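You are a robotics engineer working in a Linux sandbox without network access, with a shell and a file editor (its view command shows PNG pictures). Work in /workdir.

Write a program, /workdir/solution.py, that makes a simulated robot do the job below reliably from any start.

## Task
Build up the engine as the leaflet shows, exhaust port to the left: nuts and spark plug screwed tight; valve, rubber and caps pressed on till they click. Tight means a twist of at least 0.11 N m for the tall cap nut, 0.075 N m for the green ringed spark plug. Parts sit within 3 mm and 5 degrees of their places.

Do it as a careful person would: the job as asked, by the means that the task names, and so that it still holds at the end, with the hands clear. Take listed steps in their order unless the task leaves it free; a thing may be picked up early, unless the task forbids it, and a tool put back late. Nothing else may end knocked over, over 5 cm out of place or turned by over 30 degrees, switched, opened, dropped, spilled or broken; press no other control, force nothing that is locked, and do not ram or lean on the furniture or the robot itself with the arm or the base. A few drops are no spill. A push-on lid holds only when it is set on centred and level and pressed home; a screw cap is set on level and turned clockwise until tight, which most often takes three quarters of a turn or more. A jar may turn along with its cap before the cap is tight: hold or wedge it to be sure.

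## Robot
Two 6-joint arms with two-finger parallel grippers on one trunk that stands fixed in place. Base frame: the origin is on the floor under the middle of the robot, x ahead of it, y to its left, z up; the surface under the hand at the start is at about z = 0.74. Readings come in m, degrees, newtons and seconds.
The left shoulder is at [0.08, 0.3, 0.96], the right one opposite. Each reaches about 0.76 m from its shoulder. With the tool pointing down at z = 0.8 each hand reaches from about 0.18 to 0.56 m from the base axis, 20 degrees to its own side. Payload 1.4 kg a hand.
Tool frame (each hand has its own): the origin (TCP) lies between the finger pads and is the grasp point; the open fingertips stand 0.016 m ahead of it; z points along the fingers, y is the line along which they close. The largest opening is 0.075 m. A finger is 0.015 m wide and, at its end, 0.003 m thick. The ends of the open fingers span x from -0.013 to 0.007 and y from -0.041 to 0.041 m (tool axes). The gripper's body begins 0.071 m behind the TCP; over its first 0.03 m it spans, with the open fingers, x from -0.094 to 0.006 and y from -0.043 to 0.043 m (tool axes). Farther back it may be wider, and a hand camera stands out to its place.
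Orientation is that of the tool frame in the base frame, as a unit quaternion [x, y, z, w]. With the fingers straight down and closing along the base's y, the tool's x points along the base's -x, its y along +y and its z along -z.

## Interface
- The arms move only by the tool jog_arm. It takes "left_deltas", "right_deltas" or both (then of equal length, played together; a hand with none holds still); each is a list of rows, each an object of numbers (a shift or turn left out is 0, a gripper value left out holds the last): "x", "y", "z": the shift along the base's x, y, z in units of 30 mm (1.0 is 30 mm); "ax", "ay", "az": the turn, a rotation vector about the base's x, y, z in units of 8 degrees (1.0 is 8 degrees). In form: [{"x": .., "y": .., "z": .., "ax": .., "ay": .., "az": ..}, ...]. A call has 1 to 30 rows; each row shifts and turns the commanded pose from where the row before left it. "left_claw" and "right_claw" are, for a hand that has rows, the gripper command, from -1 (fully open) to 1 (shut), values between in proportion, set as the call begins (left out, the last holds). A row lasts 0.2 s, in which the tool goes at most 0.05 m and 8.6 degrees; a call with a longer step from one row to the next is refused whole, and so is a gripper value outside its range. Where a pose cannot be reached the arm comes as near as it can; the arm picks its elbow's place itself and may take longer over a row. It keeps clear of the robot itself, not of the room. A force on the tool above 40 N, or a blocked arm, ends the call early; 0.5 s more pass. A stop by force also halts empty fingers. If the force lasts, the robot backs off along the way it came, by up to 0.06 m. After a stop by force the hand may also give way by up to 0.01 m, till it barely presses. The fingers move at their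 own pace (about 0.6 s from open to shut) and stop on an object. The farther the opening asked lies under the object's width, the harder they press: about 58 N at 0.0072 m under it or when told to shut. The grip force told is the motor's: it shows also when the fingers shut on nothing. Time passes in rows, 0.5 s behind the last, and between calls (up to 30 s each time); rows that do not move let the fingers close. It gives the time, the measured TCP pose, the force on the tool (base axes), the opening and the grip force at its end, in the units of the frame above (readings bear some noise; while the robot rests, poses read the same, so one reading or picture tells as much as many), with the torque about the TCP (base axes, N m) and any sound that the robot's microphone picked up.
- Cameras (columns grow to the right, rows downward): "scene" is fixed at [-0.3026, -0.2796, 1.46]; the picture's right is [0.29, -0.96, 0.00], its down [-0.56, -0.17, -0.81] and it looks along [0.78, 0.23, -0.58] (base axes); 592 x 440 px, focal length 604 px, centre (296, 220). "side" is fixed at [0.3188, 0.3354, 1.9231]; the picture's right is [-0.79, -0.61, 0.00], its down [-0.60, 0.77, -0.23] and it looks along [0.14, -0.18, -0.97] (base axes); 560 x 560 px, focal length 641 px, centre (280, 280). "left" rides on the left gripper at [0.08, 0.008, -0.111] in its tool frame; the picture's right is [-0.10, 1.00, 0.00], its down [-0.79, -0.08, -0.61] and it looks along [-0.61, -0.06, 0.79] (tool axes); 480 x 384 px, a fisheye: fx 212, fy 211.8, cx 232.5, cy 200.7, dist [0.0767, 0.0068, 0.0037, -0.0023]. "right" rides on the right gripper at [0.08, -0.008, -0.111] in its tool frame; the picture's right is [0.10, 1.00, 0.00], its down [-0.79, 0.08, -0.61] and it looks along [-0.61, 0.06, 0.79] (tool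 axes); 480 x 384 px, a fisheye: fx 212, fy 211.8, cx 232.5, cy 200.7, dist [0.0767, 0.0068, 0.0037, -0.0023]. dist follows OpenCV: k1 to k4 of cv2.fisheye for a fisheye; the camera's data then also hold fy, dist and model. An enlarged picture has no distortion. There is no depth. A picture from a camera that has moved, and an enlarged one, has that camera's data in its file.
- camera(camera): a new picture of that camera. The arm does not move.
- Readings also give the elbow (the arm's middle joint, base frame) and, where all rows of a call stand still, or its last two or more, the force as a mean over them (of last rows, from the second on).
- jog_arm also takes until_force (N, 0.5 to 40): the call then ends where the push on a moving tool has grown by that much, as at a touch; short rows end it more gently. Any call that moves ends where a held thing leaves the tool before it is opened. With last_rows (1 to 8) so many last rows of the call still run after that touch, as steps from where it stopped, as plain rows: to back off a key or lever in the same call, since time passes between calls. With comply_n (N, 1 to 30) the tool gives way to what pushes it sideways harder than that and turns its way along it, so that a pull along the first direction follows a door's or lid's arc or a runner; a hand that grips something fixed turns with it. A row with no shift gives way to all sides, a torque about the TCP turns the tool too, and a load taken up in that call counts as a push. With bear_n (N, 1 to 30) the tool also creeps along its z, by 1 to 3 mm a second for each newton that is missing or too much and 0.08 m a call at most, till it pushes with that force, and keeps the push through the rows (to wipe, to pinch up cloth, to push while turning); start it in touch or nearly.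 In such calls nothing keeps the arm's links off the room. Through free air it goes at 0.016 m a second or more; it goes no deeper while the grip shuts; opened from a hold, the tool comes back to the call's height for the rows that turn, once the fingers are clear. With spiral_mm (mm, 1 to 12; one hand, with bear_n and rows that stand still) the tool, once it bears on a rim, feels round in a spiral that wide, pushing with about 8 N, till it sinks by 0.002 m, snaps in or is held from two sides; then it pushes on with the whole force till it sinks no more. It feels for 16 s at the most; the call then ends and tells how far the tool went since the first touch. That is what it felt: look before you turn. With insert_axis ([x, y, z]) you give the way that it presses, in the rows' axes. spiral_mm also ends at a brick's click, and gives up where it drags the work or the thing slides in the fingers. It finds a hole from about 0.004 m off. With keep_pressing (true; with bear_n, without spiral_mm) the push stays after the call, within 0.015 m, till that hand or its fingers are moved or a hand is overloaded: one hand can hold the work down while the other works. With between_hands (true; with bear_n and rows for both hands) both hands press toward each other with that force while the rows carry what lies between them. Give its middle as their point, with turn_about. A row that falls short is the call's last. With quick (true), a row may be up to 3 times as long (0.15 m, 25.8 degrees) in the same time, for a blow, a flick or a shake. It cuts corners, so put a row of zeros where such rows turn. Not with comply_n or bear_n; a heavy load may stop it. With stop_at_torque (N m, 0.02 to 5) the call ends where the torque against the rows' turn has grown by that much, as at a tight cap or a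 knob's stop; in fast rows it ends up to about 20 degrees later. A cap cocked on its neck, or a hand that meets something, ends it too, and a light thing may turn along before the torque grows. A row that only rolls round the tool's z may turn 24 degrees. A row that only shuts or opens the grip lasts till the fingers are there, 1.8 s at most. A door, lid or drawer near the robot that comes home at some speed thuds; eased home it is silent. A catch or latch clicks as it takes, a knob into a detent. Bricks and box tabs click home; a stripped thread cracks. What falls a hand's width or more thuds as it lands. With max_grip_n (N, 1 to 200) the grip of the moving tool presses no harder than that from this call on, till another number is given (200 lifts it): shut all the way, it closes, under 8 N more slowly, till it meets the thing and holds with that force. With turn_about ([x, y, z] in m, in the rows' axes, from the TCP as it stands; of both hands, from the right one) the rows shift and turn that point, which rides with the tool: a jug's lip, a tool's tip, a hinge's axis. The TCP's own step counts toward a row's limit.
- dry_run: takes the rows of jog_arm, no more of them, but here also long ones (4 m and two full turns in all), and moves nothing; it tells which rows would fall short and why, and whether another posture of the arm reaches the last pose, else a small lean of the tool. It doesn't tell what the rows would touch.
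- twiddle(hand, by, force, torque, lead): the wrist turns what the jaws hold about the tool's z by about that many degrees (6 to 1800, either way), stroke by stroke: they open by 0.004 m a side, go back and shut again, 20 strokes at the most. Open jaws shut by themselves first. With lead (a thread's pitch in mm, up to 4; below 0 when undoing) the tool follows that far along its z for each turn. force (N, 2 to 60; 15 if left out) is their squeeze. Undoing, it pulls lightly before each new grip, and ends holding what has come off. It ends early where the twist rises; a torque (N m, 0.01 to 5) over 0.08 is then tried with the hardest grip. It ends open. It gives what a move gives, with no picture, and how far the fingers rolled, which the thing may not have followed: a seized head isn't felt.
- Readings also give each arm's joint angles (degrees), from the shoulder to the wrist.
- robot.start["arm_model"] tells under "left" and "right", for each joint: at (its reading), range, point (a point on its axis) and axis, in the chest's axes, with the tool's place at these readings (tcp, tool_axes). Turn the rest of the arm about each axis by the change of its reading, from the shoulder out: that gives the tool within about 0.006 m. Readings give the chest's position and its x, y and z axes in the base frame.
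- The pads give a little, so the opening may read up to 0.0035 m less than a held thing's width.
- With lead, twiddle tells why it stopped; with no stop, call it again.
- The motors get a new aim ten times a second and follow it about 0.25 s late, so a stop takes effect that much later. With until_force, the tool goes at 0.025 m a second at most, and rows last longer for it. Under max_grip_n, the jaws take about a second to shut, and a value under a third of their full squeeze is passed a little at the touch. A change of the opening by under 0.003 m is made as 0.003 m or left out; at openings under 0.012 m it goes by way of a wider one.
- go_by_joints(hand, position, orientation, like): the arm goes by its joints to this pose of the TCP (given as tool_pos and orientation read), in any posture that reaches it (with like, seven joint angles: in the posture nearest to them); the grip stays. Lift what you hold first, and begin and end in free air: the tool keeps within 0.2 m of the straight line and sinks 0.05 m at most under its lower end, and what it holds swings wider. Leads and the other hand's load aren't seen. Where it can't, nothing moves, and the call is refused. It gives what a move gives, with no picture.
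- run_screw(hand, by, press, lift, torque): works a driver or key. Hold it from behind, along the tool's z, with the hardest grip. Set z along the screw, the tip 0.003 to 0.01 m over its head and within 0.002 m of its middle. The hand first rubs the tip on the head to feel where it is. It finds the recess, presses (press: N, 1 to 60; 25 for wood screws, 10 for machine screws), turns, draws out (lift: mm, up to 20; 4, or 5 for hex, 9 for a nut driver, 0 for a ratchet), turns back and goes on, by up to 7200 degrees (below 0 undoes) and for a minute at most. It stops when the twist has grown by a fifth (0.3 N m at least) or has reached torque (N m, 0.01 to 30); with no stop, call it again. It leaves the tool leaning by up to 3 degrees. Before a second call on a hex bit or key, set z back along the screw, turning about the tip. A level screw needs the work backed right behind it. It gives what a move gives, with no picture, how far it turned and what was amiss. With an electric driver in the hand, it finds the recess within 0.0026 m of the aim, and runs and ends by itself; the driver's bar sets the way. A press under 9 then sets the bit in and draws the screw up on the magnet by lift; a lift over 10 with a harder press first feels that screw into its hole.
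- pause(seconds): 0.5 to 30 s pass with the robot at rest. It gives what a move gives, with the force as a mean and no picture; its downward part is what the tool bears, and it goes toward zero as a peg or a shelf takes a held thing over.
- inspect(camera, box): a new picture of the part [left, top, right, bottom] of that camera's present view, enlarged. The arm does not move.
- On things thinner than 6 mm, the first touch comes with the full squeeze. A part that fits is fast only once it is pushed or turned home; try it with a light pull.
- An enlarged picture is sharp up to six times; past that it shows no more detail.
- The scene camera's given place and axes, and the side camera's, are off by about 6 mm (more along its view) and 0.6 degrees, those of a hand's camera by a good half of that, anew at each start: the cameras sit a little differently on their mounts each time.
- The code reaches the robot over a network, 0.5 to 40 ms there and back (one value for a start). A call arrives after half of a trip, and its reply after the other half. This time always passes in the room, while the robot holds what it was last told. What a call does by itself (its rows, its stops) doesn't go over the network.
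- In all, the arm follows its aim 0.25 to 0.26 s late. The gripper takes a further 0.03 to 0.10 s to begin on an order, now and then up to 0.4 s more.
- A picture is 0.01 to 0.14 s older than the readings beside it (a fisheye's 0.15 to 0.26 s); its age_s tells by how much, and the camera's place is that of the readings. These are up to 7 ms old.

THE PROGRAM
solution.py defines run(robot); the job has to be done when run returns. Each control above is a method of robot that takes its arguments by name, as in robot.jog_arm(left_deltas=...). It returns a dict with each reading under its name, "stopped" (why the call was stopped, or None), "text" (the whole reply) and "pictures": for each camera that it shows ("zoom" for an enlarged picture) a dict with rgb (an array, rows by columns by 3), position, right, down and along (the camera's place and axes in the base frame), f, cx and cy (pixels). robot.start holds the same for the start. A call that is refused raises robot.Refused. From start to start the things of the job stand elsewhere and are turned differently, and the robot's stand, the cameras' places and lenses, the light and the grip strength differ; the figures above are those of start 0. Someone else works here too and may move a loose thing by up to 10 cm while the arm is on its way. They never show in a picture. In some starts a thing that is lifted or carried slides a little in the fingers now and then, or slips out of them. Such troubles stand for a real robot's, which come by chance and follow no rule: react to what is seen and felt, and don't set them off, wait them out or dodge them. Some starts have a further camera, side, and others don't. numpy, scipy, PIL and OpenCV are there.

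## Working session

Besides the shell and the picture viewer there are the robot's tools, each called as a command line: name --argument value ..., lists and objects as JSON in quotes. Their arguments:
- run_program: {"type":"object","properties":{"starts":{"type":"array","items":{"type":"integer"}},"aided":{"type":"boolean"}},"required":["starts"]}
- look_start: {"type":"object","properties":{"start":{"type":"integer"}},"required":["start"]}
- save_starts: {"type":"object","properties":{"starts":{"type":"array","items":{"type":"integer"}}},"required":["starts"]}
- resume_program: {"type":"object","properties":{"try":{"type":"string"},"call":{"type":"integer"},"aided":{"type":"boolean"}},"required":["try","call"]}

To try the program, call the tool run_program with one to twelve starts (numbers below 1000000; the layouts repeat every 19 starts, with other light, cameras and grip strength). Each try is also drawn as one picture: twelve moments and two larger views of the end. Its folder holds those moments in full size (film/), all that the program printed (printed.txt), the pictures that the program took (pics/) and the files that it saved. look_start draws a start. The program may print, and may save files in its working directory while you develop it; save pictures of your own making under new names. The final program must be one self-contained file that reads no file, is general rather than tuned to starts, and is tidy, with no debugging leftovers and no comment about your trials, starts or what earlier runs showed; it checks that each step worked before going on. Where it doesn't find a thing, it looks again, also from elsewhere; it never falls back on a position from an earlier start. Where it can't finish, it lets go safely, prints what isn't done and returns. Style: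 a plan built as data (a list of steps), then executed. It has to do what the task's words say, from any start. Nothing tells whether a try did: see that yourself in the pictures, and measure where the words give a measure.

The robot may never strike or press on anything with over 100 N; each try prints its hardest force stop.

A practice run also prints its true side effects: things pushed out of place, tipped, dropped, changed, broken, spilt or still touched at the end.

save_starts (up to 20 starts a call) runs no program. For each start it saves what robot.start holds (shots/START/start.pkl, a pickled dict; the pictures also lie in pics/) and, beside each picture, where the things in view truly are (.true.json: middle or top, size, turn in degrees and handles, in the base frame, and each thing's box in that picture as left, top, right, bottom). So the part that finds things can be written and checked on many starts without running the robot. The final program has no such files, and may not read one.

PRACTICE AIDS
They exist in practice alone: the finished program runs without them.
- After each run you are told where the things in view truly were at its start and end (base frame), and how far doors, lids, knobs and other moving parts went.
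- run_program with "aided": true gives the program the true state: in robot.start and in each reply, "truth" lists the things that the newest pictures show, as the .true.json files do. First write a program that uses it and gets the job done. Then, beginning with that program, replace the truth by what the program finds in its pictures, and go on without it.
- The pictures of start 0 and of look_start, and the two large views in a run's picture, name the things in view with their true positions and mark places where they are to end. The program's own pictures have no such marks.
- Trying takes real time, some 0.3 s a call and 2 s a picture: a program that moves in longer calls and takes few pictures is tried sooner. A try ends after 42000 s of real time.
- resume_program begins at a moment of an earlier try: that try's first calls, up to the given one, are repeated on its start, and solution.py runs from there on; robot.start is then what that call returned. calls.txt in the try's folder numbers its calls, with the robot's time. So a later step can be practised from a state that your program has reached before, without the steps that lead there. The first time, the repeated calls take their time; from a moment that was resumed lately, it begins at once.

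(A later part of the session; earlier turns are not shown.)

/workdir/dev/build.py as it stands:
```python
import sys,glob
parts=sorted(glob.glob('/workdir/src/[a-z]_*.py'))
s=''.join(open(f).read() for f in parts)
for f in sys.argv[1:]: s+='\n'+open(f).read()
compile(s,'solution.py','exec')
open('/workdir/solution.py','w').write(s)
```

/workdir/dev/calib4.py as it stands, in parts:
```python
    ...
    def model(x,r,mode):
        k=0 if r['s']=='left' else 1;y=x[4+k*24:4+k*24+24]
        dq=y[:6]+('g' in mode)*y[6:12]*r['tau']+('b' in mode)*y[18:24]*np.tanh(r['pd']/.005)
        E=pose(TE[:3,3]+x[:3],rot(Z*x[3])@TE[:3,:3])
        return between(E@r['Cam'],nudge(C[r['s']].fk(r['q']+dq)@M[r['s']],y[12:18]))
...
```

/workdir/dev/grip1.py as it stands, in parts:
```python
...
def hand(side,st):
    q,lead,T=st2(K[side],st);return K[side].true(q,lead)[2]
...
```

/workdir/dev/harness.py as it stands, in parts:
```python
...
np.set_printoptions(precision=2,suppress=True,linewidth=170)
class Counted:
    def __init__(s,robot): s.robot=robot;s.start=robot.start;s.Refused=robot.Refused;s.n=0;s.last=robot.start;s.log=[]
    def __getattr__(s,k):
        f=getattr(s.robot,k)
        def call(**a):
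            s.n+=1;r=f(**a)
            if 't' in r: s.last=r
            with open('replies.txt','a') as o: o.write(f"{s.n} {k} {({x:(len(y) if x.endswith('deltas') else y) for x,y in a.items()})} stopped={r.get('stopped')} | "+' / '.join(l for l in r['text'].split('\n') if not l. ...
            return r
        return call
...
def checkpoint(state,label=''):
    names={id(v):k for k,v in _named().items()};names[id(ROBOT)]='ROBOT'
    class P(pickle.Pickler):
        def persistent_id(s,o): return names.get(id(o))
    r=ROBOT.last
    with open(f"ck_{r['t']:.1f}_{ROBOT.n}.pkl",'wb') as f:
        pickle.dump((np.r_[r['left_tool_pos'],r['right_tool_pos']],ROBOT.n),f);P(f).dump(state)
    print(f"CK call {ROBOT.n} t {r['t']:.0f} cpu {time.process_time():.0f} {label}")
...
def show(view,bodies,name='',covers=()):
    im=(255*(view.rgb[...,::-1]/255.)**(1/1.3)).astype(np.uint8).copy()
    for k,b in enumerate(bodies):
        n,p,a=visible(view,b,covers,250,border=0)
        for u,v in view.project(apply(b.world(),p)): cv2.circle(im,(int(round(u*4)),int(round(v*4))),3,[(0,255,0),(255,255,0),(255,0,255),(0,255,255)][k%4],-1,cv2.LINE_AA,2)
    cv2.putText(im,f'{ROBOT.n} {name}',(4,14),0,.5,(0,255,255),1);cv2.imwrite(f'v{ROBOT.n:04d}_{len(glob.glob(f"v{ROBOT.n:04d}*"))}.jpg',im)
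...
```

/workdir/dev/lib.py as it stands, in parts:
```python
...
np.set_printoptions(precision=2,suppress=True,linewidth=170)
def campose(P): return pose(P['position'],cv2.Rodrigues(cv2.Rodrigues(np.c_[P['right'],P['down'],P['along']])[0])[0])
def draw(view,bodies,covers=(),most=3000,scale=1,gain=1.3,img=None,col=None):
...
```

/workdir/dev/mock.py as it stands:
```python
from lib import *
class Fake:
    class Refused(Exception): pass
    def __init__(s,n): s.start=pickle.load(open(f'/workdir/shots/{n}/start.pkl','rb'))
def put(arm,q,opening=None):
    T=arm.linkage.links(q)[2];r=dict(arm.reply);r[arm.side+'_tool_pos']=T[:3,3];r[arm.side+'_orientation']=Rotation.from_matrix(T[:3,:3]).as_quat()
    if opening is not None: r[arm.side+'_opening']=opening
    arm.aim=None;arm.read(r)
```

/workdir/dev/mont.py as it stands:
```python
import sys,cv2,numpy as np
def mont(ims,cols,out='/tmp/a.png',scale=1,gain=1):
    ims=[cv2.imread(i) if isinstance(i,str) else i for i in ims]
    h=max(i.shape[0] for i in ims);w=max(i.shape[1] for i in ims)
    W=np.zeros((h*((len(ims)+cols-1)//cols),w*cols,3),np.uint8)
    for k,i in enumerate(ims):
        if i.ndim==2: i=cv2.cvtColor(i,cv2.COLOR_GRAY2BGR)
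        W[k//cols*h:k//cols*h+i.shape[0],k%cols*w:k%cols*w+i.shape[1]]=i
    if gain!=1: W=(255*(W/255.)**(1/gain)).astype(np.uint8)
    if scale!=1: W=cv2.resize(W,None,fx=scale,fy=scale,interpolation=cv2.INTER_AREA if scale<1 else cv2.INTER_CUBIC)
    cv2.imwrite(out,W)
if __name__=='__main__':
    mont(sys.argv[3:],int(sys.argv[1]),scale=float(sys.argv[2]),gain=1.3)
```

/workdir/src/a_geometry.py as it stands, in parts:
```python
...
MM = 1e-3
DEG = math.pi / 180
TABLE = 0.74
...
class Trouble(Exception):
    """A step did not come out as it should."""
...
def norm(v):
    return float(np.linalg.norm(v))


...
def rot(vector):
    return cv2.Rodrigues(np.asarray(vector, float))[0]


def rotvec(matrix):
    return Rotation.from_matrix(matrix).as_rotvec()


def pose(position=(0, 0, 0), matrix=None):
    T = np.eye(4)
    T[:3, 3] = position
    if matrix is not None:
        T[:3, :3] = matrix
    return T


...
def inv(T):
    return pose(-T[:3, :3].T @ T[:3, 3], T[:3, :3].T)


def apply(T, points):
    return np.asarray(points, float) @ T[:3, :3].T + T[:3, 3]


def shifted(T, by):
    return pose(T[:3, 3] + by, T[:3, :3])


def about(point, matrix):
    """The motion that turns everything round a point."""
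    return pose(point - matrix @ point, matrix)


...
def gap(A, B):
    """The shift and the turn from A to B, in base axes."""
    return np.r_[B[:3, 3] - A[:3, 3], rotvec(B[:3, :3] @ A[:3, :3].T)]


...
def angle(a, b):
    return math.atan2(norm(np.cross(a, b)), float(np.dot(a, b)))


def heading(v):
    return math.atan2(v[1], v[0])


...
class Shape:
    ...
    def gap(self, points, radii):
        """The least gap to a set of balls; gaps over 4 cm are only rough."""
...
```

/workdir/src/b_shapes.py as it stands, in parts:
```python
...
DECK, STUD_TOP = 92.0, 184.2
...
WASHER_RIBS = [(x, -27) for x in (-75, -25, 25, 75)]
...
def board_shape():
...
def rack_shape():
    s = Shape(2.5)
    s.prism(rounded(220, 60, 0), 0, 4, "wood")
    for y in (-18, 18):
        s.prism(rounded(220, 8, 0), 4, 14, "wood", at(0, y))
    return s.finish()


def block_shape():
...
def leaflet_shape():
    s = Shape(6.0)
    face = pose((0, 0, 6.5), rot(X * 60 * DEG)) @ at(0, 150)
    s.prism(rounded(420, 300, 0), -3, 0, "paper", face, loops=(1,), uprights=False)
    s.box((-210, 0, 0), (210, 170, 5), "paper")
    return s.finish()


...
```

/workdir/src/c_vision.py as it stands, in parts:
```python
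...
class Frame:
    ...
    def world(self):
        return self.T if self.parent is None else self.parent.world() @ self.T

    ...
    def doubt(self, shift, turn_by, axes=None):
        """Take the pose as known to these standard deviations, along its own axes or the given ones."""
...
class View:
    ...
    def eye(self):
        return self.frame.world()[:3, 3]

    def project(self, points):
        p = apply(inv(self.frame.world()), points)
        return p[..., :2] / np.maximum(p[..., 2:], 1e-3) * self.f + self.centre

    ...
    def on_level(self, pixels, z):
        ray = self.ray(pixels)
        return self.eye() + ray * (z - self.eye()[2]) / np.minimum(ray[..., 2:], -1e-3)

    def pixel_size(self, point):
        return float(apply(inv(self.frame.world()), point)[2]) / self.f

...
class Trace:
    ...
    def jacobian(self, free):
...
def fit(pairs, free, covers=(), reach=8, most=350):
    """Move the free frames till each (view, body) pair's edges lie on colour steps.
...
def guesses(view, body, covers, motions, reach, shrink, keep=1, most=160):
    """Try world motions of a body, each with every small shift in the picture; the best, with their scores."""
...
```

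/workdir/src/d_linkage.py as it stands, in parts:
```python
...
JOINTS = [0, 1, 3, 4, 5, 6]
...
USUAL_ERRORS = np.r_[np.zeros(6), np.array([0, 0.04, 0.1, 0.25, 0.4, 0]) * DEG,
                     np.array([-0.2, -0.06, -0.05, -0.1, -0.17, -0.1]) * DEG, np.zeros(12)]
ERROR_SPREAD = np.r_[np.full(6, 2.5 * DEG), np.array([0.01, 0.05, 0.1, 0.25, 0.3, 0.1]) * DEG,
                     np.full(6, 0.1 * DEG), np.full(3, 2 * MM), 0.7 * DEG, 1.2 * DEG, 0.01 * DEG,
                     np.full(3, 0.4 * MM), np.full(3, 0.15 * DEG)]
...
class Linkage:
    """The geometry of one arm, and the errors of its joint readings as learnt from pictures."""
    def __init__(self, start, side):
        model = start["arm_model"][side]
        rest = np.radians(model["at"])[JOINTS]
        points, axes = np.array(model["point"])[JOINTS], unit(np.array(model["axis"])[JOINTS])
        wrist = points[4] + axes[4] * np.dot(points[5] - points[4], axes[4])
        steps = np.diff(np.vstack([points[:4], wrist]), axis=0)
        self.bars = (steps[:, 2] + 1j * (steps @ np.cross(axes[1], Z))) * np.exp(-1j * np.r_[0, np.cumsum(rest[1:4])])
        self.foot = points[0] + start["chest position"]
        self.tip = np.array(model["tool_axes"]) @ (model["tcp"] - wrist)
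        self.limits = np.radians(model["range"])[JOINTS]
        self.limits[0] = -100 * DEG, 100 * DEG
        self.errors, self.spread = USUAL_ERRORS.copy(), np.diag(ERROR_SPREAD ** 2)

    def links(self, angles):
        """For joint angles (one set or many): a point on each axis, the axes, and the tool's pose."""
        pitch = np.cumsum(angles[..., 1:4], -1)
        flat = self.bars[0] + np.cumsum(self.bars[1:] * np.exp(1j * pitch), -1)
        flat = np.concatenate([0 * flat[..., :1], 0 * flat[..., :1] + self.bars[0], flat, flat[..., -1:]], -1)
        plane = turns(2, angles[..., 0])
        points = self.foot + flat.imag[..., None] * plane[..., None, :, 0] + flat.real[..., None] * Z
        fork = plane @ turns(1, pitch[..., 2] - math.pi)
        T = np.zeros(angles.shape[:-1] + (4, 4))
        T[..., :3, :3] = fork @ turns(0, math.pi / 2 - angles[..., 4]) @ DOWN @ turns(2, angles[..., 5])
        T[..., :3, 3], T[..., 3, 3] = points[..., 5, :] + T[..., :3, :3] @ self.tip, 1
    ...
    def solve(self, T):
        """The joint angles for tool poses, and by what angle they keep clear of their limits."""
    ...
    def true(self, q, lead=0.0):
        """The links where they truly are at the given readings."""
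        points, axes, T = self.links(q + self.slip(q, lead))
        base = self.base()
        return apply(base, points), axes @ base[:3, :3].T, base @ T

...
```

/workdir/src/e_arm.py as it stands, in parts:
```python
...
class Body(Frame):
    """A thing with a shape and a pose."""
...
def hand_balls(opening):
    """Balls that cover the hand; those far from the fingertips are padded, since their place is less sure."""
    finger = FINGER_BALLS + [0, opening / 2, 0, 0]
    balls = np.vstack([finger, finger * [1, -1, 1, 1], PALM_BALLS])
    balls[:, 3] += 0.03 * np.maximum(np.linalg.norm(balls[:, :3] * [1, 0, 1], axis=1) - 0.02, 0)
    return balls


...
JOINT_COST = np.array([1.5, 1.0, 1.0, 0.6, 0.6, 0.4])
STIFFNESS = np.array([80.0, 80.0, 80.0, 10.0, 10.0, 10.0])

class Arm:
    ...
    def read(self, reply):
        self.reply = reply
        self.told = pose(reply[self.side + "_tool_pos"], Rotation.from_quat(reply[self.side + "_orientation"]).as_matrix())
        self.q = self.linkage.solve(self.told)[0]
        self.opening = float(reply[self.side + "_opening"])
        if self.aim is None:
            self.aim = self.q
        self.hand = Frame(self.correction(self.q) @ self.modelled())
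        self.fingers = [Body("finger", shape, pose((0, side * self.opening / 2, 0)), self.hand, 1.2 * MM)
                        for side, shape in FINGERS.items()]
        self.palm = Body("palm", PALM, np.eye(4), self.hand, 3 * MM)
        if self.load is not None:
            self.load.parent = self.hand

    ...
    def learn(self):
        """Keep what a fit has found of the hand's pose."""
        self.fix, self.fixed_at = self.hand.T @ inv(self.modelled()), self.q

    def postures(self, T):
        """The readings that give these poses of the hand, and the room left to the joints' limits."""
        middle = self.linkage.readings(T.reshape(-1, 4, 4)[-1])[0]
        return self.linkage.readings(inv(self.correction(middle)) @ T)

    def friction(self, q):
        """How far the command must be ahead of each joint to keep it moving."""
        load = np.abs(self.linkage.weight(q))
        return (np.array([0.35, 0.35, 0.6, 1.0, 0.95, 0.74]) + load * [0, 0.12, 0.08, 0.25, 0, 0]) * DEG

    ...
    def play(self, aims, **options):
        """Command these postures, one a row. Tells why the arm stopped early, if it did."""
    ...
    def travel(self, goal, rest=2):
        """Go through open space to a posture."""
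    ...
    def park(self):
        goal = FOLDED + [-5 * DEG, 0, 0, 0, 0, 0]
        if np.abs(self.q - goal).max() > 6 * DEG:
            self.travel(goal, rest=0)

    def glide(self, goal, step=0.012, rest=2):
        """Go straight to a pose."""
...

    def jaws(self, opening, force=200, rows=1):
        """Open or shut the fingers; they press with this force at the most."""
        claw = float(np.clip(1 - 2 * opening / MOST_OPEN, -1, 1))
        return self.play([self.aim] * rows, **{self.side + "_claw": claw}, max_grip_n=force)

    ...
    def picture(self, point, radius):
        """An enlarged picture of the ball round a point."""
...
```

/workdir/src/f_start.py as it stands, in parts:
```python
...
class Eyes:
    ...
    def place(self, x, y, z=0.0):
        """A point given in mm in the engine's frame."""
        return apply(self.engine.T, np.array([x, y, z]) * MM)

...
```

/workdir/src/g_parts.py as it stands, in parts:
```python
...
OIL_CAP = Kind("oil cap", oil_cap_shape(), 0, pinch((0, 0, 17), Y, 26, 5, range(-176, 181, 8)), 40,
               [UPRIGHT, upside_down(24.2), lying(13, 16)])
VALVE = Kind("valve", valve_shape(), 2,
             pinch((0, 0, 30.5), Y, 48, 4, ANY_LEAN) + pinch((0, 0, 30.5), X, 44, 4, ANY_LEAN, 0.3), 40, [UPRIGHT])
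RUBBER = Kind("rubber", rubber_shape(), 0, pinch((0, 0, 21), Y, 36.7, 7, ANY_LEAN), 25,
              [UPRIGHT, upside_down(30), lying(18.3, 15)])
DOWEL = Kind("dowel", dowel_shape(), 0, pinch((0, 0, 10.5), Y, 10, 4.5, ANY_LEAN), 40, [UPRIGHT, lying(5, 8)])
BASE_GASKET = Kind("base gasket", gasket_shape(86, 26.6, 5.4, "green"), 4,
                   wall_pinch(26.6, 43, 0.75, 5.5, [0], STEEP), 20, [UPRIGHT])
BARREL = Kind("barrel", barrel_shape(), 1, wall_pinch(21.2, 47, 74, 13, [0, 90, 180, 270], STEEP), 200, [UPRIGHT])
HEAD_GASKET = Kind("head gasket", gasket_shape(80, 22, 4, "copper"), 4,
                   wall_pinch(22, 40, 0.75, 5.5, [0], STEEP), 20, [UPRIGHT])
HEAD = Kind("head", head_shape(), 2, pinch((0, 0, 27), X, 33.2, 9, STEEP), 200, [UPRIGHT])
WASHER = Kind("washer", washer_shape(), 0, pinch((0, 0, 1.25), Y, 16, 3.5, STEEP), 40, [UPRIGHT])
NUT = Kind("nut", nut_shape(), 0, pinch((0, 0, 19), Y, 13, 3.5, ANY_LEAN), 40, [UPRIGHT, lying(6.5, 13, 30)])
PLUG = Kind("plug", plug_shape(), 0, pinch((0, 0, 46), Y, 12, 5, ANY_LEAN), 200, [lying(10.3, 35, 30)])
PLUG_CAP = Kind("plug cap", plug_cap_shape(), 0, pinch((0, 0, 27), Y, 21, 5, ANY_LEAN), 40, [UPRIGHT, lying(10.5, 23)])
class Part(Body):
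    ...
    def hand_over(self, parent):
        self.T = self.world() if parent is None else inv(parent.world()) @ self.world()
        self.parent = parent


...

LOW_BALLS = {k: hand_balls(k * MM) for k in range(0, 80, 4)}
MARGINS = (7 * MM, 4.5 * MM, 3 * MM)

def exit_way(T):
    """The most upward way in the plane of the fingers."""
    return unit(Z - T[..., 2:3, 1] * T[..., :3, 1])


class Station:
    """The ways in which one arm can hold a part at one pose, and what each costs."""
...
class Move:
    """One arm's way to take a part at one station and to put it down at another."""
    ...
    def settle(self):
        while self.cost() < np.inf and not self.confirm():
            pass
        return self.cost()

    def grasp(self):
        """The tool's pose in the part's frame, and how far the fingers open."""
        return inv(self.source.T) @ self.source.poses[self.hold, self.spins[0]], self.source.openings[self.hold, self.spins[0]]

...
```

View /workdir/runs/019_start9/pics/000_side.png

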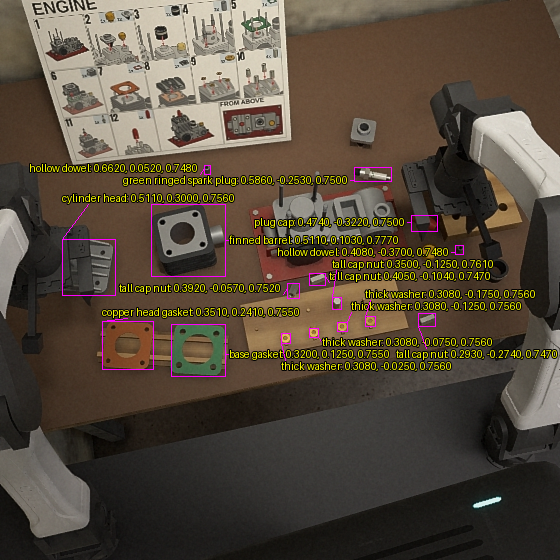

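```bash
cd /workdir; cat runs/019_start9/pics/000_side.json | head -c 1500; echo; ls shots/9 shots/9/pics; python3 -c "
import json
for t in json.load(open('shots/9/pics/000_side.true.json')): print(t)" | cut -c1-260
```

```text
{"position": [0.0495, 0.0469, 1.808], "right": [-0.2059, -0.9786, 0.0], "down": [-0.9255, 0.1948, -0.3249], "along": [0.3179, -0.0669, -0.9458], "f": 632.2, "cx": 280.0, "cy": 280.0, "age_s": 0.088}
shots/9:
pics
start.pkl

shots/9/pics:
000_left.json
000_left.png
000_left.true.json
000_right.json
000_right.png
000_right.true.json
000_scene.json
000_scene.png
000_scene.true.json
000_side.json
000_side.png
000_side.true.json
time_s
things
```

```bash
cd /workdir; cat runs/017_start9/log.txt | head -40; tail -5 runs/017_start9/replies.txt | cut -c1-400; python3 -c "
import json
for t in json.load(open('shots/9/pics/000_side.true.json'))['things']: print(t)" | cut -c1-230
```

```text
CK call 43 t 50 cpu 3 bearings
25 ilc0 q-goal [-0.02  0.    0.32  0.   -0.1  -0.05] model [-0.91 -1.48 -1.24] seen [-0.74 -1.84 -0.89] sd [0.21 0.12 0.22] 0.96
25 ilc1 q-goal [-0.03 -0.19  0.9  -0.5   0.02 -0.11] model [-1.14 -2.1  -2.45] seen [-0.91 -2.29 -2.24] sd [0.2  0.12 0.21] 0.97
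25 ilc2 q-goal [-0.08 -0.09  0.71 -0.22 -0.21  0.15] model [-1.6  -1.84 -2.42] seen [-1.26 -2.01 -2.14] sd [0.2  0.12 0.21] 0.97
25 ilc3 q-goal [-0.01 -0.01  0.15 -0.16  0.01 -0.35] model [ 0.61 -1.47 -0.08] seen [ 0.93 -1.65  0.63] sd [0.21 0.12 0.22] 0.95
25 ilc4 q-goal [-0.19  0.28 -0.69  0.36 -0.17  0.01] model [ 2.18 -1.46  1.93] seen [ 2.24 -1.56  2.32] sd [0.22 0.13 0.22] 0.95
25 ilc5 q-goal [0.18 0.04 0.2  0.26 0.29 0.06] model [-1.58 -1.31 -1.14] seen [-1.55 -1.47 -0.62] sd [0.21 0.12 0.22] 0.94
25 ilc6 q-goal [ 0.21 -0.33  0.6  -0.5   0.24  0.19] model [-0.65  0.02  0.18] seen [-0.16 -0.63  0.64] sd [0.21 0.12 0.22] 0.96
25 ilc7 q-goal [-0.07  0.23 -0.29  0.12 -0.17  0.  ] model [ 1.09 -0.74  0.33] seen [ 1.7  -1.37  0.88] sd [0.22 0.12 0.22] 0.95
25 ilc8 q-goal [-0.25 -0.06 -0.24 -0.02 -0.3  -0.17] model [ 1.93 -1.82  2.31] seen [ 1.91 -2.18  2.51] sd [0.22 0.12 0.22] 0.97
25 ilc9 q-goal [-0.22  0.1  -0.23  0.19 -0.18  0.11] model [ 1.04 -2.09  0.85] seen [ 1.27 -2.22  1.4 ] sd [0.21 0.12 0.22] 0.97
25 ilc10 q-goal [-0.12 -0.39  0.34 -0.23 -0.18 -0.29] model [ 0.22 -1.94  1.8 ] seen [ 0.57 -2.18  1.93] sd [0.21 0.12 0.22] 0.95
25 ilc11 q-goal [ 0.02  0.12 -0.02  0.09 -0.09 -0.15] model [ 0.07 -1.04 -0.36] seen [ 0.5  -1.29 -0.3 ] sd [0.21 0.12 0.22] 0.97
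25 ilc12 q-goal [ 0.05 -0.28  0.32 -0.27  0.17  0.05] model [ 0.23 -1.31  1.09] seen [ 0.67 -1.38  1.33] sd [0.21 0.12 0.22] 0.97
25 ilc13 q-goal [ 0.12  0.51 -0.71  0.67  0.18  0.14] model [ 0.45 -0.49 -0.04] seen [ 1.08 -0.35  0.45] sd [0.21 0.12 0.22] 0.96
relax q-goal [ 0.01  0.36 -0.58  0.56  0.02 -0.04] model [ 0.23 -0.37  0.17] seen [ 0.73 -0.7   0.12] sd [0.22 0.12 0.22] 0.97
ramp 3 1.0 [-0.06  0.12 -0.25  0.25  0.11  0.14]
ramp 3 1.1 [-0.05  0.1  -0.23  0.25  0.09  0.04]
ramp 3 1.2 [-0.05  0.11 -0.2   0.22  0.09  0.04]
ramp 3 1.3 [-0.12  0.04 -0.1   0.16 -0.02  0.11]
ramp 3 1.4 [-0.11  0.02 -0.05  0.13 -0.02  0.12]
ramp 3 1.5 [-0.01  0.07 -0.03  0.45  0.05  0.12]
ramp 3 1.6 [-0.11 -0.02  0.06  0.43  0.03  0.14]
ramp 3 1.7 [-0.07  0.03 -0.01  0.57  0.    0.07]
ramp 3 1.8 [-0.08 -0.    0.04  0.55 -0.    0.06]
ramp 4 1.0 [ 0.02  0.    0.04 -0.02  0.12 -0.  ]
ramp 4 1.1 [-0.    0.09 -0.11  0.04  0.11 -0.03]
ramp 4 1.2 [-0.08  0.08 -0.1   0.04  0.08 -0.09]
ramp 4 1.3 [-0.06  0.09 -0.11  0.04  0.08 -0.08]
ramp 4 1.4 [-0.13  0.01  0.02 -0.01  0.05 -0.15]
ramp 4 1.5 [-0.09 -0.05  0.13 -0.13  0.33 -0.06]
ramp 4 1.6 [-0.09 -0.07  0.16 -0.14  0.34 -0.05]
ramp 4 1.7 [-0.14 -0.06  0.17 -0.14  0.35  0.04]
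ramp 4 1.8 [-0.09 -0.02  0.11 -0.09  0.56 -0.1 ]
65 ilc0 q-goal [-0.16 -0.4   0.9  -0.09 -0.01 -0.33] model [-2.61 -4.04 -2.78] seen [-2.73 -3.89 -3.18] sd [0.15 0.12 0.23] 0.98
65 ilc1 q-goal [-0.24 -0.4   0.83 -0.09 -0.16 -0.06] model [-2.3  -3.97 -2.28] seen [-2.3  -3.72 -2.65] sd [0.15 0.12 0.23] 0.99
65 ilc2 q-goal [-0.26 -0.37  0.73  0.03 -0.05 -0.28] model [-1.9  -4.48 -2.18] seen [-1.69 -4.42 -2.57] sd [0.15 0.12 0.23] 0.98
65 ilc3 q-goal [-0.08 -0.14  0.52 -0.26 -0.29  0.16] model [-1.34 -1.62 -1.4 ] seen [-1.23 -1.41 -1.72] sd [0.14 0.12 0.23] 0.99
65 ilc4 q-goal [ 0.04  0.16 -0.16 -0.05  0.07 -0.12] model [ 1.19 -0.85  0.65] seen [ 1.29 -0.86  0.04] sd [0.14 0.12 0.23] 0.98
65 ilc5 q-goal [ 0.03 -0.01 -0.04  0.1   0.14  0.25] model [ 0.37 -1.22  0.56] seen [ 0.47 -1.24  0.13] sd [0.14 0.12 0.23] 0.99
141 jog_arm {'right_deltas': 2} stopped=None | t: 155.3 / right joints allow a turn about the tool's z of: [120.0, -110.0]
142 jog_arm {'right_deltas': 2} stopped=None | t: 156.3 / right joints allow a turn about the tool's z of: [120.0, -110.0]
143 jog_arm {'right_deltas': 2} stopped=None | t: 157.2 / right joints allow a turn about the tool's z of: [120.0, -110.0]
144 jog_arm {'right_deltas': 2} stopped=None | t: 158.2 / right joints allow a turn about the tool's z of: [120.0, -110.0]
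145 jog_arm {'right_deltas': 2} stopped=None | t: 159.1 / right joints allow a turn about the tool's z of: [120.0, -110.0]
{'name': 'base gasket', 'centre': [0.32, 0.125, 0.755], 'size': [0.086, 0.086, 0.002], 'yaw': -105.0, 'tilt': 0, 'foot_top_z': [0.754, 0.755], 'box': [171, 324, 225, 376]}
{'name': 'copper head gasket', 'centre': [0.351, 0.241, 0.755], 'size': [0.08, 0.08, 0.002], 'yaw': -105.0, 'tilt': 0, 'foot_top_z': [0.754, 0.755], 'box': [102, 321, 153, 369]}
{'name': 'finned barrel', 'centre': [0.511, 0.103, 0.777], 'size': [0.115, 0.094, 0.074], 'yaw': 93.0, 'tilt': 0, 'foot_top_z': [0.74, 0.814], 'box': [151, 204, 225, 276]}
{'name': 'cylinder head', 'centre': [0.511, 0.3, 0.756], 'size': [0.094, 0.094, 0.032], 'yaw': -16.0, 'tilt': 0, 'foot_top_z': [0.74, 0.772], 'box': [62, 239, 115, 295]}
{'name': 'hollow dowel', 'centre': [0.662, 0.052, 0.748], 'size': [0.01, 0.01, 0.016], 'yaw': -68.0, 'tilt': 0, 'foot_top_z': [0.74, 0.756], 'box': [204, 165, 210, 174]}
{'name': 'hollow dowel', 'centre': [0.408, -0.37, 0.748], 'size': [0.01, 0.01, 0.016], 'yaw': -119.0, 'tilt': 0, 'foot_top_z': [0.74, 0.756], 'box': [455, 245, 463, 254]}
{'name': 'thick washer', 'centre': [0.308, -0.025, 0.756], 'size': [0.016, 0.016, 0.002], 'yaw': -90.0, 'tilt': 0, 'foot_top_z': [0.755, 0.757], 'box': [281, 333, 290, 343]}
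{'name': 'thick washer', 'centre': [0.308, -0.075, 0.756], 'size': [0.016, 0.016, 0.002], 'yaw': -90.0, 'tilt': 0, 'foot_top_z': [0.755, 0.757], 'box': [309, 328, 318, 337]}
{'name': 'thick washer', 'centre': [0.308, -0.125, 0.756], 'size': [0.016, 0.016, 0.002], 'yaw': -90.0, 'tilt': 0, 'foot_top_z': [0.755, 0.757], 'box': [337, 322, 347, 331]}
{'name': 'thick washer', 'centre': [0.308, -0.175, 0.756], 'size': [0.016, 0.016, 0.002], 'yaw': -90.0, 'tilt': 0, 'foot_top_z': [0.755, 0.757], 'box': [365, 316, 375, 326]}
{'name': 'tall cap nut', 'centre': [0.392, -0.057, 0.752], 'size': [0.015, 0.013, 0.026], 'yaw': 65.0, 'tilt': 115, 'foot_top_z': [0.739, 0.764], 'box': [287, 283, 299, 298]}
{'name': 'tall cap nut', 'centre': [0.405, -0.104, 0.747], 'size': [0.015, 0.013, 0.026], 'yaw': -170.0, 'tilt': 90, 'foot_top_z': [0.74, 0.753], 'box': [309, 273, 325, 285]}
{'name': 'tall cap nut', 'centre': [0.35, -0.125, 0.761], 'size': [0.015, 0.013, 0.026], 'yaw': -90.0, 'tilt': 0, 'foot_top_z': [0.748, 0.774], 'box': [332, 297, 341, 309]}
{'name': 'tall cap nut', 'centre': [0.293, -0.274, 0.747], 'size': [0.015, 0.013, 0.026], 'yaw': -171.0, 'tilt': 90, 'foot_top_z': [0.74, 0.753], 'box': [418, 313, 435, 326]}
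{'name': 'green ringed spark plug', 'centre': [0.586, -0.253, 0.75], 'size': [0.021, 0.024, 0.069], 'yaw': -114.0, 'tilt': 90, 'foot_top_z': [0.74, 0.761], 'box': [354, 167, 391, 181]}
{'name': 'plug cap', 'centre': [0.474, -0.322, 0.75], 'size': [0.021, 0.021, 0.046], 'yaw': -133.0, 'tilt': 90, 'foot_top_z': [0.74, 0.761], 'box': [411, 215, 437, 231]}
```

```bash
cd /workdir; cut -c1-250 runs/018_start9/log.txt | head -12;  tail -13 runs/018_start9/log.txt; ls runs/018_start9 runs/013_start9; head -5 runs/018_start9/calls.txt | cut -c1-300
```

```text
resumed /workdir/runs/017_start9/ck_50.0_43.pkl
{'right_tool_pos': [0.4627, -0.1172, 0.9572], 'right_orientation': [-0.227, 0.949, 0.045, 0.214], 'right_ft_force': [8.0, 4.0, 1.6], 'right_mean force': [8.52, 4.82, 2.41], 'right_ft_torque': [-0.14, 0.06, 0.01], 'right_opening': 0.06, 'right_grasp_f
move0 1 q [ 1.15  0.54  0.03  0.18 -0.08 -0.2 ] lead [ 0.35 -0.54 -0.03 -0.18  0.08  0.2 ] jr [1.2 0.1 0.  0.  0.  0. ] seen-raw [ 0.74 -1.56  0.05] [ 0.12  0.01 -0.12]
relax    q [ 1.06  0.55  0.01  0.2  -0.12 -0.28] lead [ 0.09 -0.55 -0.01 -0.2   0.12  0.28] jr [1.1 0.1 0.  0.  0.  0. ] seen-raw [ 0.42 -0.87  0.07] [ 0.09 -0.02 -0.1 ]
counter  q [ 0.87  0.54  0.04  0.16 -0.15 -0.23] lead [ 0.03 -0.54 -0.04 -0.16  0.15  0.23] jr [1.  0.1 0.  0.  0.  0. ] seen-raw [-0.13  0.26  0.12] [ 0.09 -0.08  0.12]
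move0 -1 q [-1.43  0.54  0.01  0.2  -0.07 -0.24] lead [-0.07 -0.54 -0.01 -0.2   0.07  0.24] jr [-1.3  0.1  0.   0.   0.1  0. ] seen-raw [-0.2   0.42  0.03] [ 0.12 -0.02  0.18]
relax    q [-1.43  0.54  0.01  0.2  -0.07 -0.24] lead [ 0.   -0.54 -0.01 -0.2   0.07  0.24] jr [-1.3  0.1  0.   0.   0.   0. ] seen-raw [-0.17  0.42  0.08] [ 0.13 -0.05  0.15]
counter  q [-1.29  0.54  0.02  0.2  -0.01 -0.12] lead [ 0.11 -0.54 -0.02 -0.2   0.01  0.12] jr [-1.2  0.1  0.   0.   0.1  0. ] seen-raw [ 0.19 -0.49  0.11] [ 0.15 -0.13  0.16]
move0 1 q [ 1.22  0.52 -0.01  0.21 -0.19 -0.24] lead [ 0.28 -0.52  0.01 -0.21  0.19  0.24] jr [ 1.3  0.1 -0.1  0.1  0.   0. ] seen-raw [ 0.71 -1.43  0.17] [ 0.09 -0.1  -0.17]
relax    q [ 1.19  0.6  -0.16  0.31 -0.06 -0.16] lead [ 0.03 -0.6   0.16 -0.31  0.06  0.16] jr [ 1.3  0.1 -0.1  0.   0.   0. ] seen-raw [ 0.4  -0.98  0.08] [ 0.18 -0.07 -0.01]
counter  q [ 1.03  0.5  -0.01  0.13 -0.22 -0.29] lead [-0.05 -0.5   0.01 -0.13  0.22  0.29] jr [ 1.2  0.1 -0.1  0.1  0.   0. ] seen-raw [-0.09 -0.23 -0.02] [ 0.06 -0.05  0.  ]
move4 1 q [ 0.24  0.53 -0.04  0.21  1.87 -0.24] lead [-0.24 -0.53  0.04 -0.21  1.13  0.24] jr [ 0.3  0.1 -0.1  0.1  1.9  0. ] seen-raw [-0.74  1.44  0.09] [0.36 0.02 0.31]
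[0.4634, -0.118, 0.9577] [-0.226, 0.949, 0.037, 0.217] [24.8, 23.9, 0.0, 81.7, 49.0, 90.7, -2.2] [ 0.18  0.48 -0.07  0.22  0.93 -0.19]
[0.4634, -0.118, 0.9578] [-0.226, 0.949, 0.037, 0.217] [24.8, 23.9, 0.0, 81.7, 49.0, 90.7, -2.2] [ 0.18  0.48 -0.09  0.24  0.93 -0.19]
[0.4634, -0.1181, 0.9578] [-0.226, 0.949, 0.037, 0.217] [24.8, 23.9, 0.0, 81.7, 49.0, 90.7, -2.2] [ 0.17  0.47 -0.08  0.24  0.92 -0.2 ]
[0.4634, -0.1181, 0.9578] [-0.226, 0.949, 0.037, 0.217] [24.8, 23.9, 0.0, 81.7, 49.0, 90.7, -2.2] [ 0.17  0.47 -0.08  0.24  0.92 -0.2 ]
[0.4634, -0.1181, 0.9578] [-0.226, 0.949, 0.037, 0.217] [24.8, 23.9, 0.0, 81.7, 49.0, 90.7, -2.2] [ 0.17  0.47 -0.08  0.24  0.92 -0.2 ]
[0.4634, -0.1181, 0.9578] [-0.226, 0.949, 0.037, 0.217] [24.7, 23.9, 0.0, 81.7, 49.0, 90.7, -2.2] [ 0.17  0.47 -0.08  0.24  0.92 -0.2 ]
[0.4634, -0.1181, 0.9578] [-0.226, 0.949, 0.038, 0.217] [24.7, 23.9, 0.0, 81.7, 49.0, 90.7, -2.2] [ 0.12  0.45 -0.04  0.2   0.79 -0.22]
[0.4635, -0.1181, 0.9579] [-0.226, 0.949, 0.038, 0.217] [24.7, 23.9, 0.0, 81.7, 49.0, 90.7, -2.2] [ 0.12  0.47 -0.09  0.24  0.79 -0.23]
[0.4635, -0.1181, 0.9579] [-0.226, 0.949, 0.038, 0.217] [24.7, 23.9, 0.0, 81.7, 49.0, 90.7, -2.2] [ 0.12  0.47 -0.09  0.24  0.79 -0.23]
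[0.4635, -0.1181, 0.9579] [-0.226, 0.949, 0.038, 0.217] [24.7, 23.9, 0.0, 81.7, 49.0, 90.7, -2.2] [ 0.12  0.47 -0.09  0.24  0.79 -0.23]
[0.4635, -0.1181, 0.9579] [-0.226, 0.949, 0.038, 0.217] [24.7, 23.9, 0.0, 81.7, 49.0, 90.7, -2.2] [ 0.12  0.47 -0.09  0.24  0.79 -0.23]
[0.4635, -0.1181, 0.9579] [-0.226, 0.949, 0.038, 0.217] [24.7, 23.9, 0.0, 81.7, 49.0, 90.7, -2.2] [ 0.12  0.47 -0.09  0.24  0.79 -0.23]
[0.4634, -0.1181, 0.9579] [-0.226, 0.949, 0.038, 0.217] [24.7, 23.9, 0.0, 81.7, 49.0, 90.7, -2.2] [ 0.12  0.45 -0.06  0.23  0.79 -0.22]
runs/013_start9:
calls.txt
data.pkl
film
film.png
pics
printed.txt
solution.py

runs/018_start9:
calls.txt
film
film.png
log.txt
pics
printed.txt
replies.txt
solution.py
1 2.0 s jog_arm
2 3.1 s jog_arm
3 3.1 s inspect
4 4.5 s jog_arm
5 4.5 s inspect
```

```bash
cd /workdir; python3 - <<'E'
import re
p='src/g_parts.py';s=open(p).read()
s=s.replace("LOW_BALLS = {k: hand_balls(k * MM) for k in range(0, 80, 4)}\n","")
open(p,'w').write(s)
E
cat > dev/t12.py <<'E'
from mock import *
import re
for n in (9,0,3):
  r=Fake(n)
  for side in ('left','right'):
    m=r.start['arm_model'][side];L=Linkage(r.start,side)
    print(side,m['at'],r.start[side+'_joint angles'])
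    T=pose(np.array(m['tcp'])+r.start['chest position'],np.array(m['tool_axes']).T)
    q=L.solve(T)[0];print('  ',q/DEG,np.sum(L.links(q)[1]*np.array(m['axis'])[JOINTS],1))
E
cd dev; python3 t12.py
```

```text
left [-0.54, 26.56, 0.0, 93.85, 58.64, 91.03, -0.7] [-0.5, 26.6, 0.0, 93.9, 58.6, 91.0, -0.7]
   [ 0.54 26.57 93.84 58.65 88.97  0.71] [-1.  1.  1.  1. -1. -1.]
right [-0.4, 26.46, 0.0, 93.94, 58.93, 91.1, -0.73] [-0.4, 26.5, 0.0, 93.9, 58.9, 91.1, -0.7]
   [-0.4  26.46 93.95 58.92 91.1  -0.74] [1. 1. 1. 1. 1. 1.]
left [0.37, 26.58, 0.0, 93.87, 58.98, 91.06, -1.0] [0.4, 26.6, 0.0, 93.9, 59.0, 91.1, -1.0]
   [-0.37 26.58 93.86 58.99 88.94  1.  ] [-1.  1.  1.  1. -1. -1.]
right [-0.11, 26.45, 0.0, 93.94, 58.91, 91.19, -0.84] [-0.1, 26.5, 0.0, 93.9, 58.9, 91.2, -0.8]
   [-0.11 26.45 93.94 58.91 91.19 -0.84] [1. 1. 1. 1. 1. 1.]
left [-0.37, 26.13, 0.0, 92.77, 60.88, 89.79, -0.95] [-0.4, 26.1, 0.0, 92.8, 60.9, 89.8, -0.9]
   [ 0.37 26.13 92.77 60.88 90.21  0.95] [-1.  1.  1.  1. -1. -1.]
right [-0.49, 26.49, 0.0, 93.73, 58.79, 90.95, -0.71] [-0.5, 26.5, 0.0, 93.7, 58.8, 90.9, -0.7]
   [-0.49 26.49 93.73 58.79 90.95 -0.71] [1. 1. 1. 1. 1. 1.]
```

```bash
cd /workdir; python3 - <<'E'
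p='src/d_linkage.py';s=open(p).read()
s=s.replace("""        self.errors, self.spread = USUAL_ERRORS.copy(), np.diag(ERROR_SPREAD ** 2)
""","""        self.errors, self.spread = USUAL_ERRORS.copy(), np.diag(ERROR_SPREAD ** 2)
        own = self.solve(pose(np.add(model["tcp"], start["chest position"]), np.array(model["tool_axes"]).T))[0]
        self.signs = np.sign(np.sum(self.links(own)[1] * axes, 1))
        self.zeros = np.round((own - self.signs * rest) / math.pi) * math.pi

    def angles(self, told, position):
        \"\"\"The joint angles from their rounded readings, refined by the tool's position.\"\"\"
        q = self.zeros + self.signs * np.radians(told)[JOINTS]
        points, axes, T = self.links(q)
        J = np.cross(axes, T[:3, 3] - points).T
        return q + J.T @ np.linalg.solve(J @ J.T + 0.1 ** 2 * np.eye(3), position - T[:3, 3])
""")
open(p,'w').write(s)
p='src/e_arm.py';s=open(p).read()
s=s.replace("""        self.q = self.linkage.solve(self.told)[0]
""","""        self.q = self.linkage.angles(reply[self.side + "_joint angles"], self.told[:3, 3])
""")
open(p,'w').write(s)
p='dev/mock.py';s=open(p).read()
s=s.replace("    if opening is not None","    r[arm.side+'_joint angles']=np.insert(np.degrees((q-arm.linkage.zeros)*arm.linkage.signs),2,0)\n    if opening is not None")
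open(p,'w').write(s)
E
cat > dev/t12.py <<'E'
from mock import *
r=Fake(9)
for side in ('left','right'):
    L=Linkage(r.start,side);print(L.signs,L.zeros/DEG)
    p=np.array(r.start[side+'_tool_pos']);q=L.angles(r.start[side+'_joint angles'],p);print(q/DEG,(L.links(q)[2][:3,3]-p)*1000)
p=np.array([0.4634, -0.118, 0.9577]);q=L.angles([24.8, 23.9, 0.0, 81.7, 49.0, 90.7, -2.2],p);print(q/DEG,(L.links(q)[2][:3,3]-p)*1000)
E
cd dev; python3 t12.py
```

```text
[-1.  1.  1.  1. -1. -1.] [  0.   0.  -0.   0. 180.   0.]
[ 0.52 26.54 93.88 58.62 88.99  0.7 ] [ 0.01 -0.01 -0.03]
[1. 1. 1. 1. 1. 1.] [ 0. -0.  0. -0.  0. -0.]
[-0.41 26.48 93.91 58.92 91.11 -0.7 ] [ 0.01  0.01 -0.01]
[24.75 23.88 81.68 48.99 90.72 -2.21] [-0.01  0.02 -0.01]
```

```bash
cd /workdir; python3 - <<'E'
p='src/e_arm.py';s=open(p).read()
s=s.replace('''    def jaws(self, opening, force=200, rows=1):''','''    def settle(self, goal, point=(0, 0, 0), tolerance=0.8 * MM, upright=1.0, tries=8):
        """Nudge a few joints at a time till a point of the hand is where the goal puts it."""
        weights, boost = np.array([1, 1, upright, 0.03, 0.03, 0.02]), np.ones(6)
        for _ in range(tries):
            here = apply(self.hand.T, point)
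            error = np.r_[apply(goal, point) - here, gap(self.hand.T, goal)[3:]] * weights
            trace('settle', error * 1000, (self.aim - self.q) / DEG)
            if norm(error) < tolerance:
                return True
            J, options = self.linkage.jacobian(self.q, here) * weights[:, None], []
            for chosen in itertools.product((0, 1), repeat=6):
                step = np.linalg.solve((J * chosen).T @ (J * chosen) + 1e-4 * np.eye(6), (J * chosen).T @ error)
                options.append((norm(error - J @ step) ** 2 + norm(J * chosen * JITTER) ** 2, step))
            step = min(options[1:], key=lambda option: option[0])[1]
            start = self.q
            pulse = start + step + np.sign(step) * self.friction(start) * boost
            self.play([pulse, pulse, start + step])
            share = (self.q - start) / np.where(step, step, np.nan)
            trace('   step', step / DEG, 'got', (self.q - start) / DEG)
            boost *= np.where(share < 0.4, 1.15, np.where(share > 1.6, 0.85, 1))
        return False

    def jaws(self, opening, force=200, rows=1):''')
s=s.replace('''STIFFNESS = ''','''JITTER = np.array([0.08, 0.13, 0.17, 0.2, 0.2, 0.3]) * DEG
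STIFFNESS = ''')
open(p,'w').write(s)
p='dev/harness.py';s=open(p).read()
s=s.replace("class Counted:","QUIET=set()\ndef trace(tag,*a):\n    if tag.strip() not in QUIET: print(tag,*[f'{x:.2f}' if isinstance(x,float) else x for x in a])\nclass Counted:",1)
open(p,'w').write(s)
p='dev/lib.py';s=open(p).read()
s=s.replace("def campose","def trace(*a): print(*a)\ndef campose",1)
open(p,'w').write(s)
E
cat > dev/lay9.py <<'E'
def setup9(e):
    E=e.engine.T;yaw=heading(E[:3,0])
    def up(x,y,a=0,z=0): return pose(e.place(x,y,z),rot(Z*a*DEG))
    def lie(x,y,z,h,roll=0,tilt=90): return pose(e.place(x,y,z),rot(Z*h*DEG)@rot(Y*tilt*DEG)@rot(Z*roll*DEG))
    board=Body('board',board_shape(),up(8.5,-154.8,yaw/DEG));rack=Body('rack',rack_shape(),up(-273.9,-154.3,yaw/DEG-15.5))
    fixed=[board,rack,Body('block',block_shape(),up(331.2,8.9,yaw/DEG)),Body('leaflet',leaflet_shape(),up(-181.5,220.4,yaw/DEG-4.2))]
    P=dict(oil=Part(OIL_CAP,up(221.4,-80.4)),rubber=Part(RUBBER,up(329.7,-136.9)),valve=Part(VALVE,up(164.9,181.4,66.6)),
      plug=Part(PLUG,lie(130.6,110.2,10.6,-115,30)),cap=Part(PLUG_CAP,lie(216.2,-1.1,10.6,-133)),n0=Part(NUT,lie(197.3,-195.3,6.7,99,30)),
      n1=Part(NUT,board.T@pose((.025,.015,.008))),d0=Part(DOWEL,up(280.4,-82)),d1=Part(DOWEL,up(-145,175)),
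      green=Part(BASE_GASKET,up(-215.2,-170.6,-105,14)),copper=Part(HEAD_GASKET,up(-330.6,-138.9,-105,14)),barrel=Part(BARREL,up(-202.9,20.2,92.3)),
      head=Part(HEAD,pose((.511,.3,TABLE),rot(Z*-16*DEG))),n2=Part(NUT,lie(14,-99,6.7,0,30)),n3=Part(NUT,lie(-33,-109,18,0,30,115)))
    for k,(x,y) in enumerate(WASHER_RIBS): P[f'w{k}']=Part(WASHER,board.T@pose((x*MM,y*MM,.015)))
    e.room.bodies=[e.engine]+fixed+list(P.values());e.P=P
E
cat > src/h_skills.py <<'E'
# ---------------------------------------------------------------- handling parts

HOVER = 0.035


class Hands(Eyes):
    """Taking parts up and bringing them to their places."""

    def examine(self, arm, part, slack=0.012):
        """Find a resting part again in a close picture. Tells how well it matches there."""
        view, covers = arm.picture(part.centre(), part.shape.radius + slack), self.covers(arm)
        start, results = part.T.copy(), []
        pixels = slack / view.pixel_size(part.centre())
        shrink = max(2, round(pixels / 20))
        motions = [about(part.centre(), rot(Z * a * DEG)) for a in (0, -6, 6, -12, 12)]
        for _, motion in guesses(view, part, covers, motions, round(pixels / shrink), shrink, keep=2):
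            centre = apply(start, part.shape.middle)
            part.T = motion @ start
            spot = view.on_level(view.project(part.centre()), centre[2])
            part.T = shifted(about(centre, rot(Z * rotvec(motion[:3, :3])[2])) @ start, spot - centre)
            part.doubt((0.005, 0.005, 0.002), (1.5 * DEG, 1.5 * DEG, 8 * DEG), np.eye(3))
            fit([(view, part)], [part], covers, reach=14)
            results.append((fit([(view, part)], [part], covers)[0][0], part.T.copy()))
        match, part.T = max(results, key=lambda result: result[0])
        trace('examine', part.name, match, gap(start, part.T)[:3] * 1000, gap(start, part.T)[3:] / DEG)
        show(view, [part], 'examine')
        if match < 0.6:
            part.T = start
        return match

    def examine_load(self, arm):
        """Find how the part sits in the fingers. Tells how well it matches."""
        part = arm.load
        view, start = arm.picture(part.centre(), part.shape.radius + 0.008), part.T.copy()
        part.doubt((0.002, 0.0006, 0.002), (2 * DEG, 5 * DEG, 3 * DEG), arm.hand.T[:3, :3])
        fit([(view, part)], [part], reach=20)
        match = fit([(view, part)], [part])[0][0]
        trace('load', part.name, match, gap(start, part.T)[:3] * 1000, gap(start, part.T)[3:] / DEG, 'sd', np.sqrt(np.diag(part.spread))[:3] * 1000)
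        show(view, [part], 'load')
        return match

    def take(self, move, part):
        arm, (grasp, opening) = move.arm, move.grasp()
        arm.other.park()
        arm.jaws(opening)
        rise = HOVER * exit_way(part.T @ grasp)
        arm.travel(arm.postures(shifted(part.T @ grasp, rise))[0], rest=3)
        if self.examine(arm, part) < 0.6:
            raise Trouble(f"the {part.name} is not where it was")
        goal = part.T @ grasp
        arm.glide(shifted(goal, rise * 0.6), rest=0)
        arm.glide(shifted(goal, rise * 0.05), step=0.006)
        arm.settle(goal, tolerance=1.3 * MM)
        arm.jaws(0, part.kind.grip, rows=7)
        trace('grip', arm.opening * 1000, arm.reply[arm.side + '_grasp_force'])
        part.hand_over(arm.hand)
        arm.load = part
        part.T[1, 3] -= apply(part.T, grasp[:3, 3])[1]
        arm.glide(shifted(arm.hand.T, rise), step=0.008, rest=3)
        self.examine_load(arm)

    def line_up(self, arm, point, radius=0.06):
        """Learn from a picture of the engine where the hand is."""
        view, start = arm.picture(point, radius), arm.hand.T.copy()
        arm.hand.doubt(0.003, 0.01)
        covers = self.covers(arm)
        fit([(view, self.engine)], [arm.hand], covers, reach=16)
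        match = fit([(view, self.engine)], [arm.hand], covers)[0][0]
        trace('line up', match, gap(start, arm.hand.T)[:3] * 1000, 'sd', np.sqrt(np.diag(arm.hand.spread))[:3] * 1000)
        show(view, [self.engine] + ([arm.load] if arm.load else []), 'line up', covers)
        arm.learn()
        return match
E
cat > dev/exp10.py <<'E'
def plan(e,part,T,sides=(0,1),rise=.035,extra=None,skip=()):
    best=None
    for k in sides:
        arm=e.arms[k];m=Move(Station(arm,part,part.T,HOVER,True),Station(arm,part,T,rise,False,extra,skip));c=m.settle()
        if c<np.inf and (best is None or c<best[0]): best=c,m
    c,m=best;g,o=m.grasp()
    print('plan',part.name,m.arm.side,'cost %.2f'%c,'lean %.0f'%(angle(g[:3,2],-Z)/DEG),'open',round(o*1000),'src q',m.source.q[m.hold,m.spins[0]]/DEG,'dst q',m.target.q[m.hold,m.spins[1]]/DEG)
    return m
def script(robot,e):
    e.__class__=Hands;setup9(e);P=e.P
    for a in e.arms: a.linkage.__dict__.update({k:v for k,v in Linkage(pickle.load(open('/workdir/shots/9/start.pkl','rb')),a.side).__dict__.items() if k in('signs','zeros')})
    part=P['d0'];T=e.engine.T@pose((.029,.029,.100))
    m=plan(e,part,T,rise=.09);arm=m.arm
    e.take(m,part)
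    G=m.goal();G[2,3]=e.place(0,0,STUD_TOP)[2]
    tool=lambda h:shifted(G,Z*h)@inv(part.T)
    arm.travel(arm.postures(tool(.02))[0],rest=3)
    e.line_up(arm,e.place(0,0,140),.075);e.examine_load(arm)
    arm.glide(tool(.004),step=.005);arm.settle(tool(.003),part.T[:3,3],upright=.5)
    e.line_up(arm,e.place(10,10,160),.05)
    print('off',(part.world()[:3,3]-G[:3,3])*1000)
    checkpoint(e,'over stud')
    r=robot.jog_arm(**{arm.side+'_deltas':[{}]*3},bear_n=6,spiral_mm=3,insert_axis=[0,0,-1]);arm.aim=None;arm.read(r);print(r['text'])
    print('off',(part.world()[:3,3]-G[:3,3])*1000)
    arm.play([arm.aim]*2)
    e.line_up(arm,e.place(10,10,160),.05);e.examine_load(arm)
    print('off',(part.world()[:3,3]-G[:3,3])*1000)
E
cd dev; python3 build.py harness.py lay9.py exp10.py
```

```text
(no output)
```

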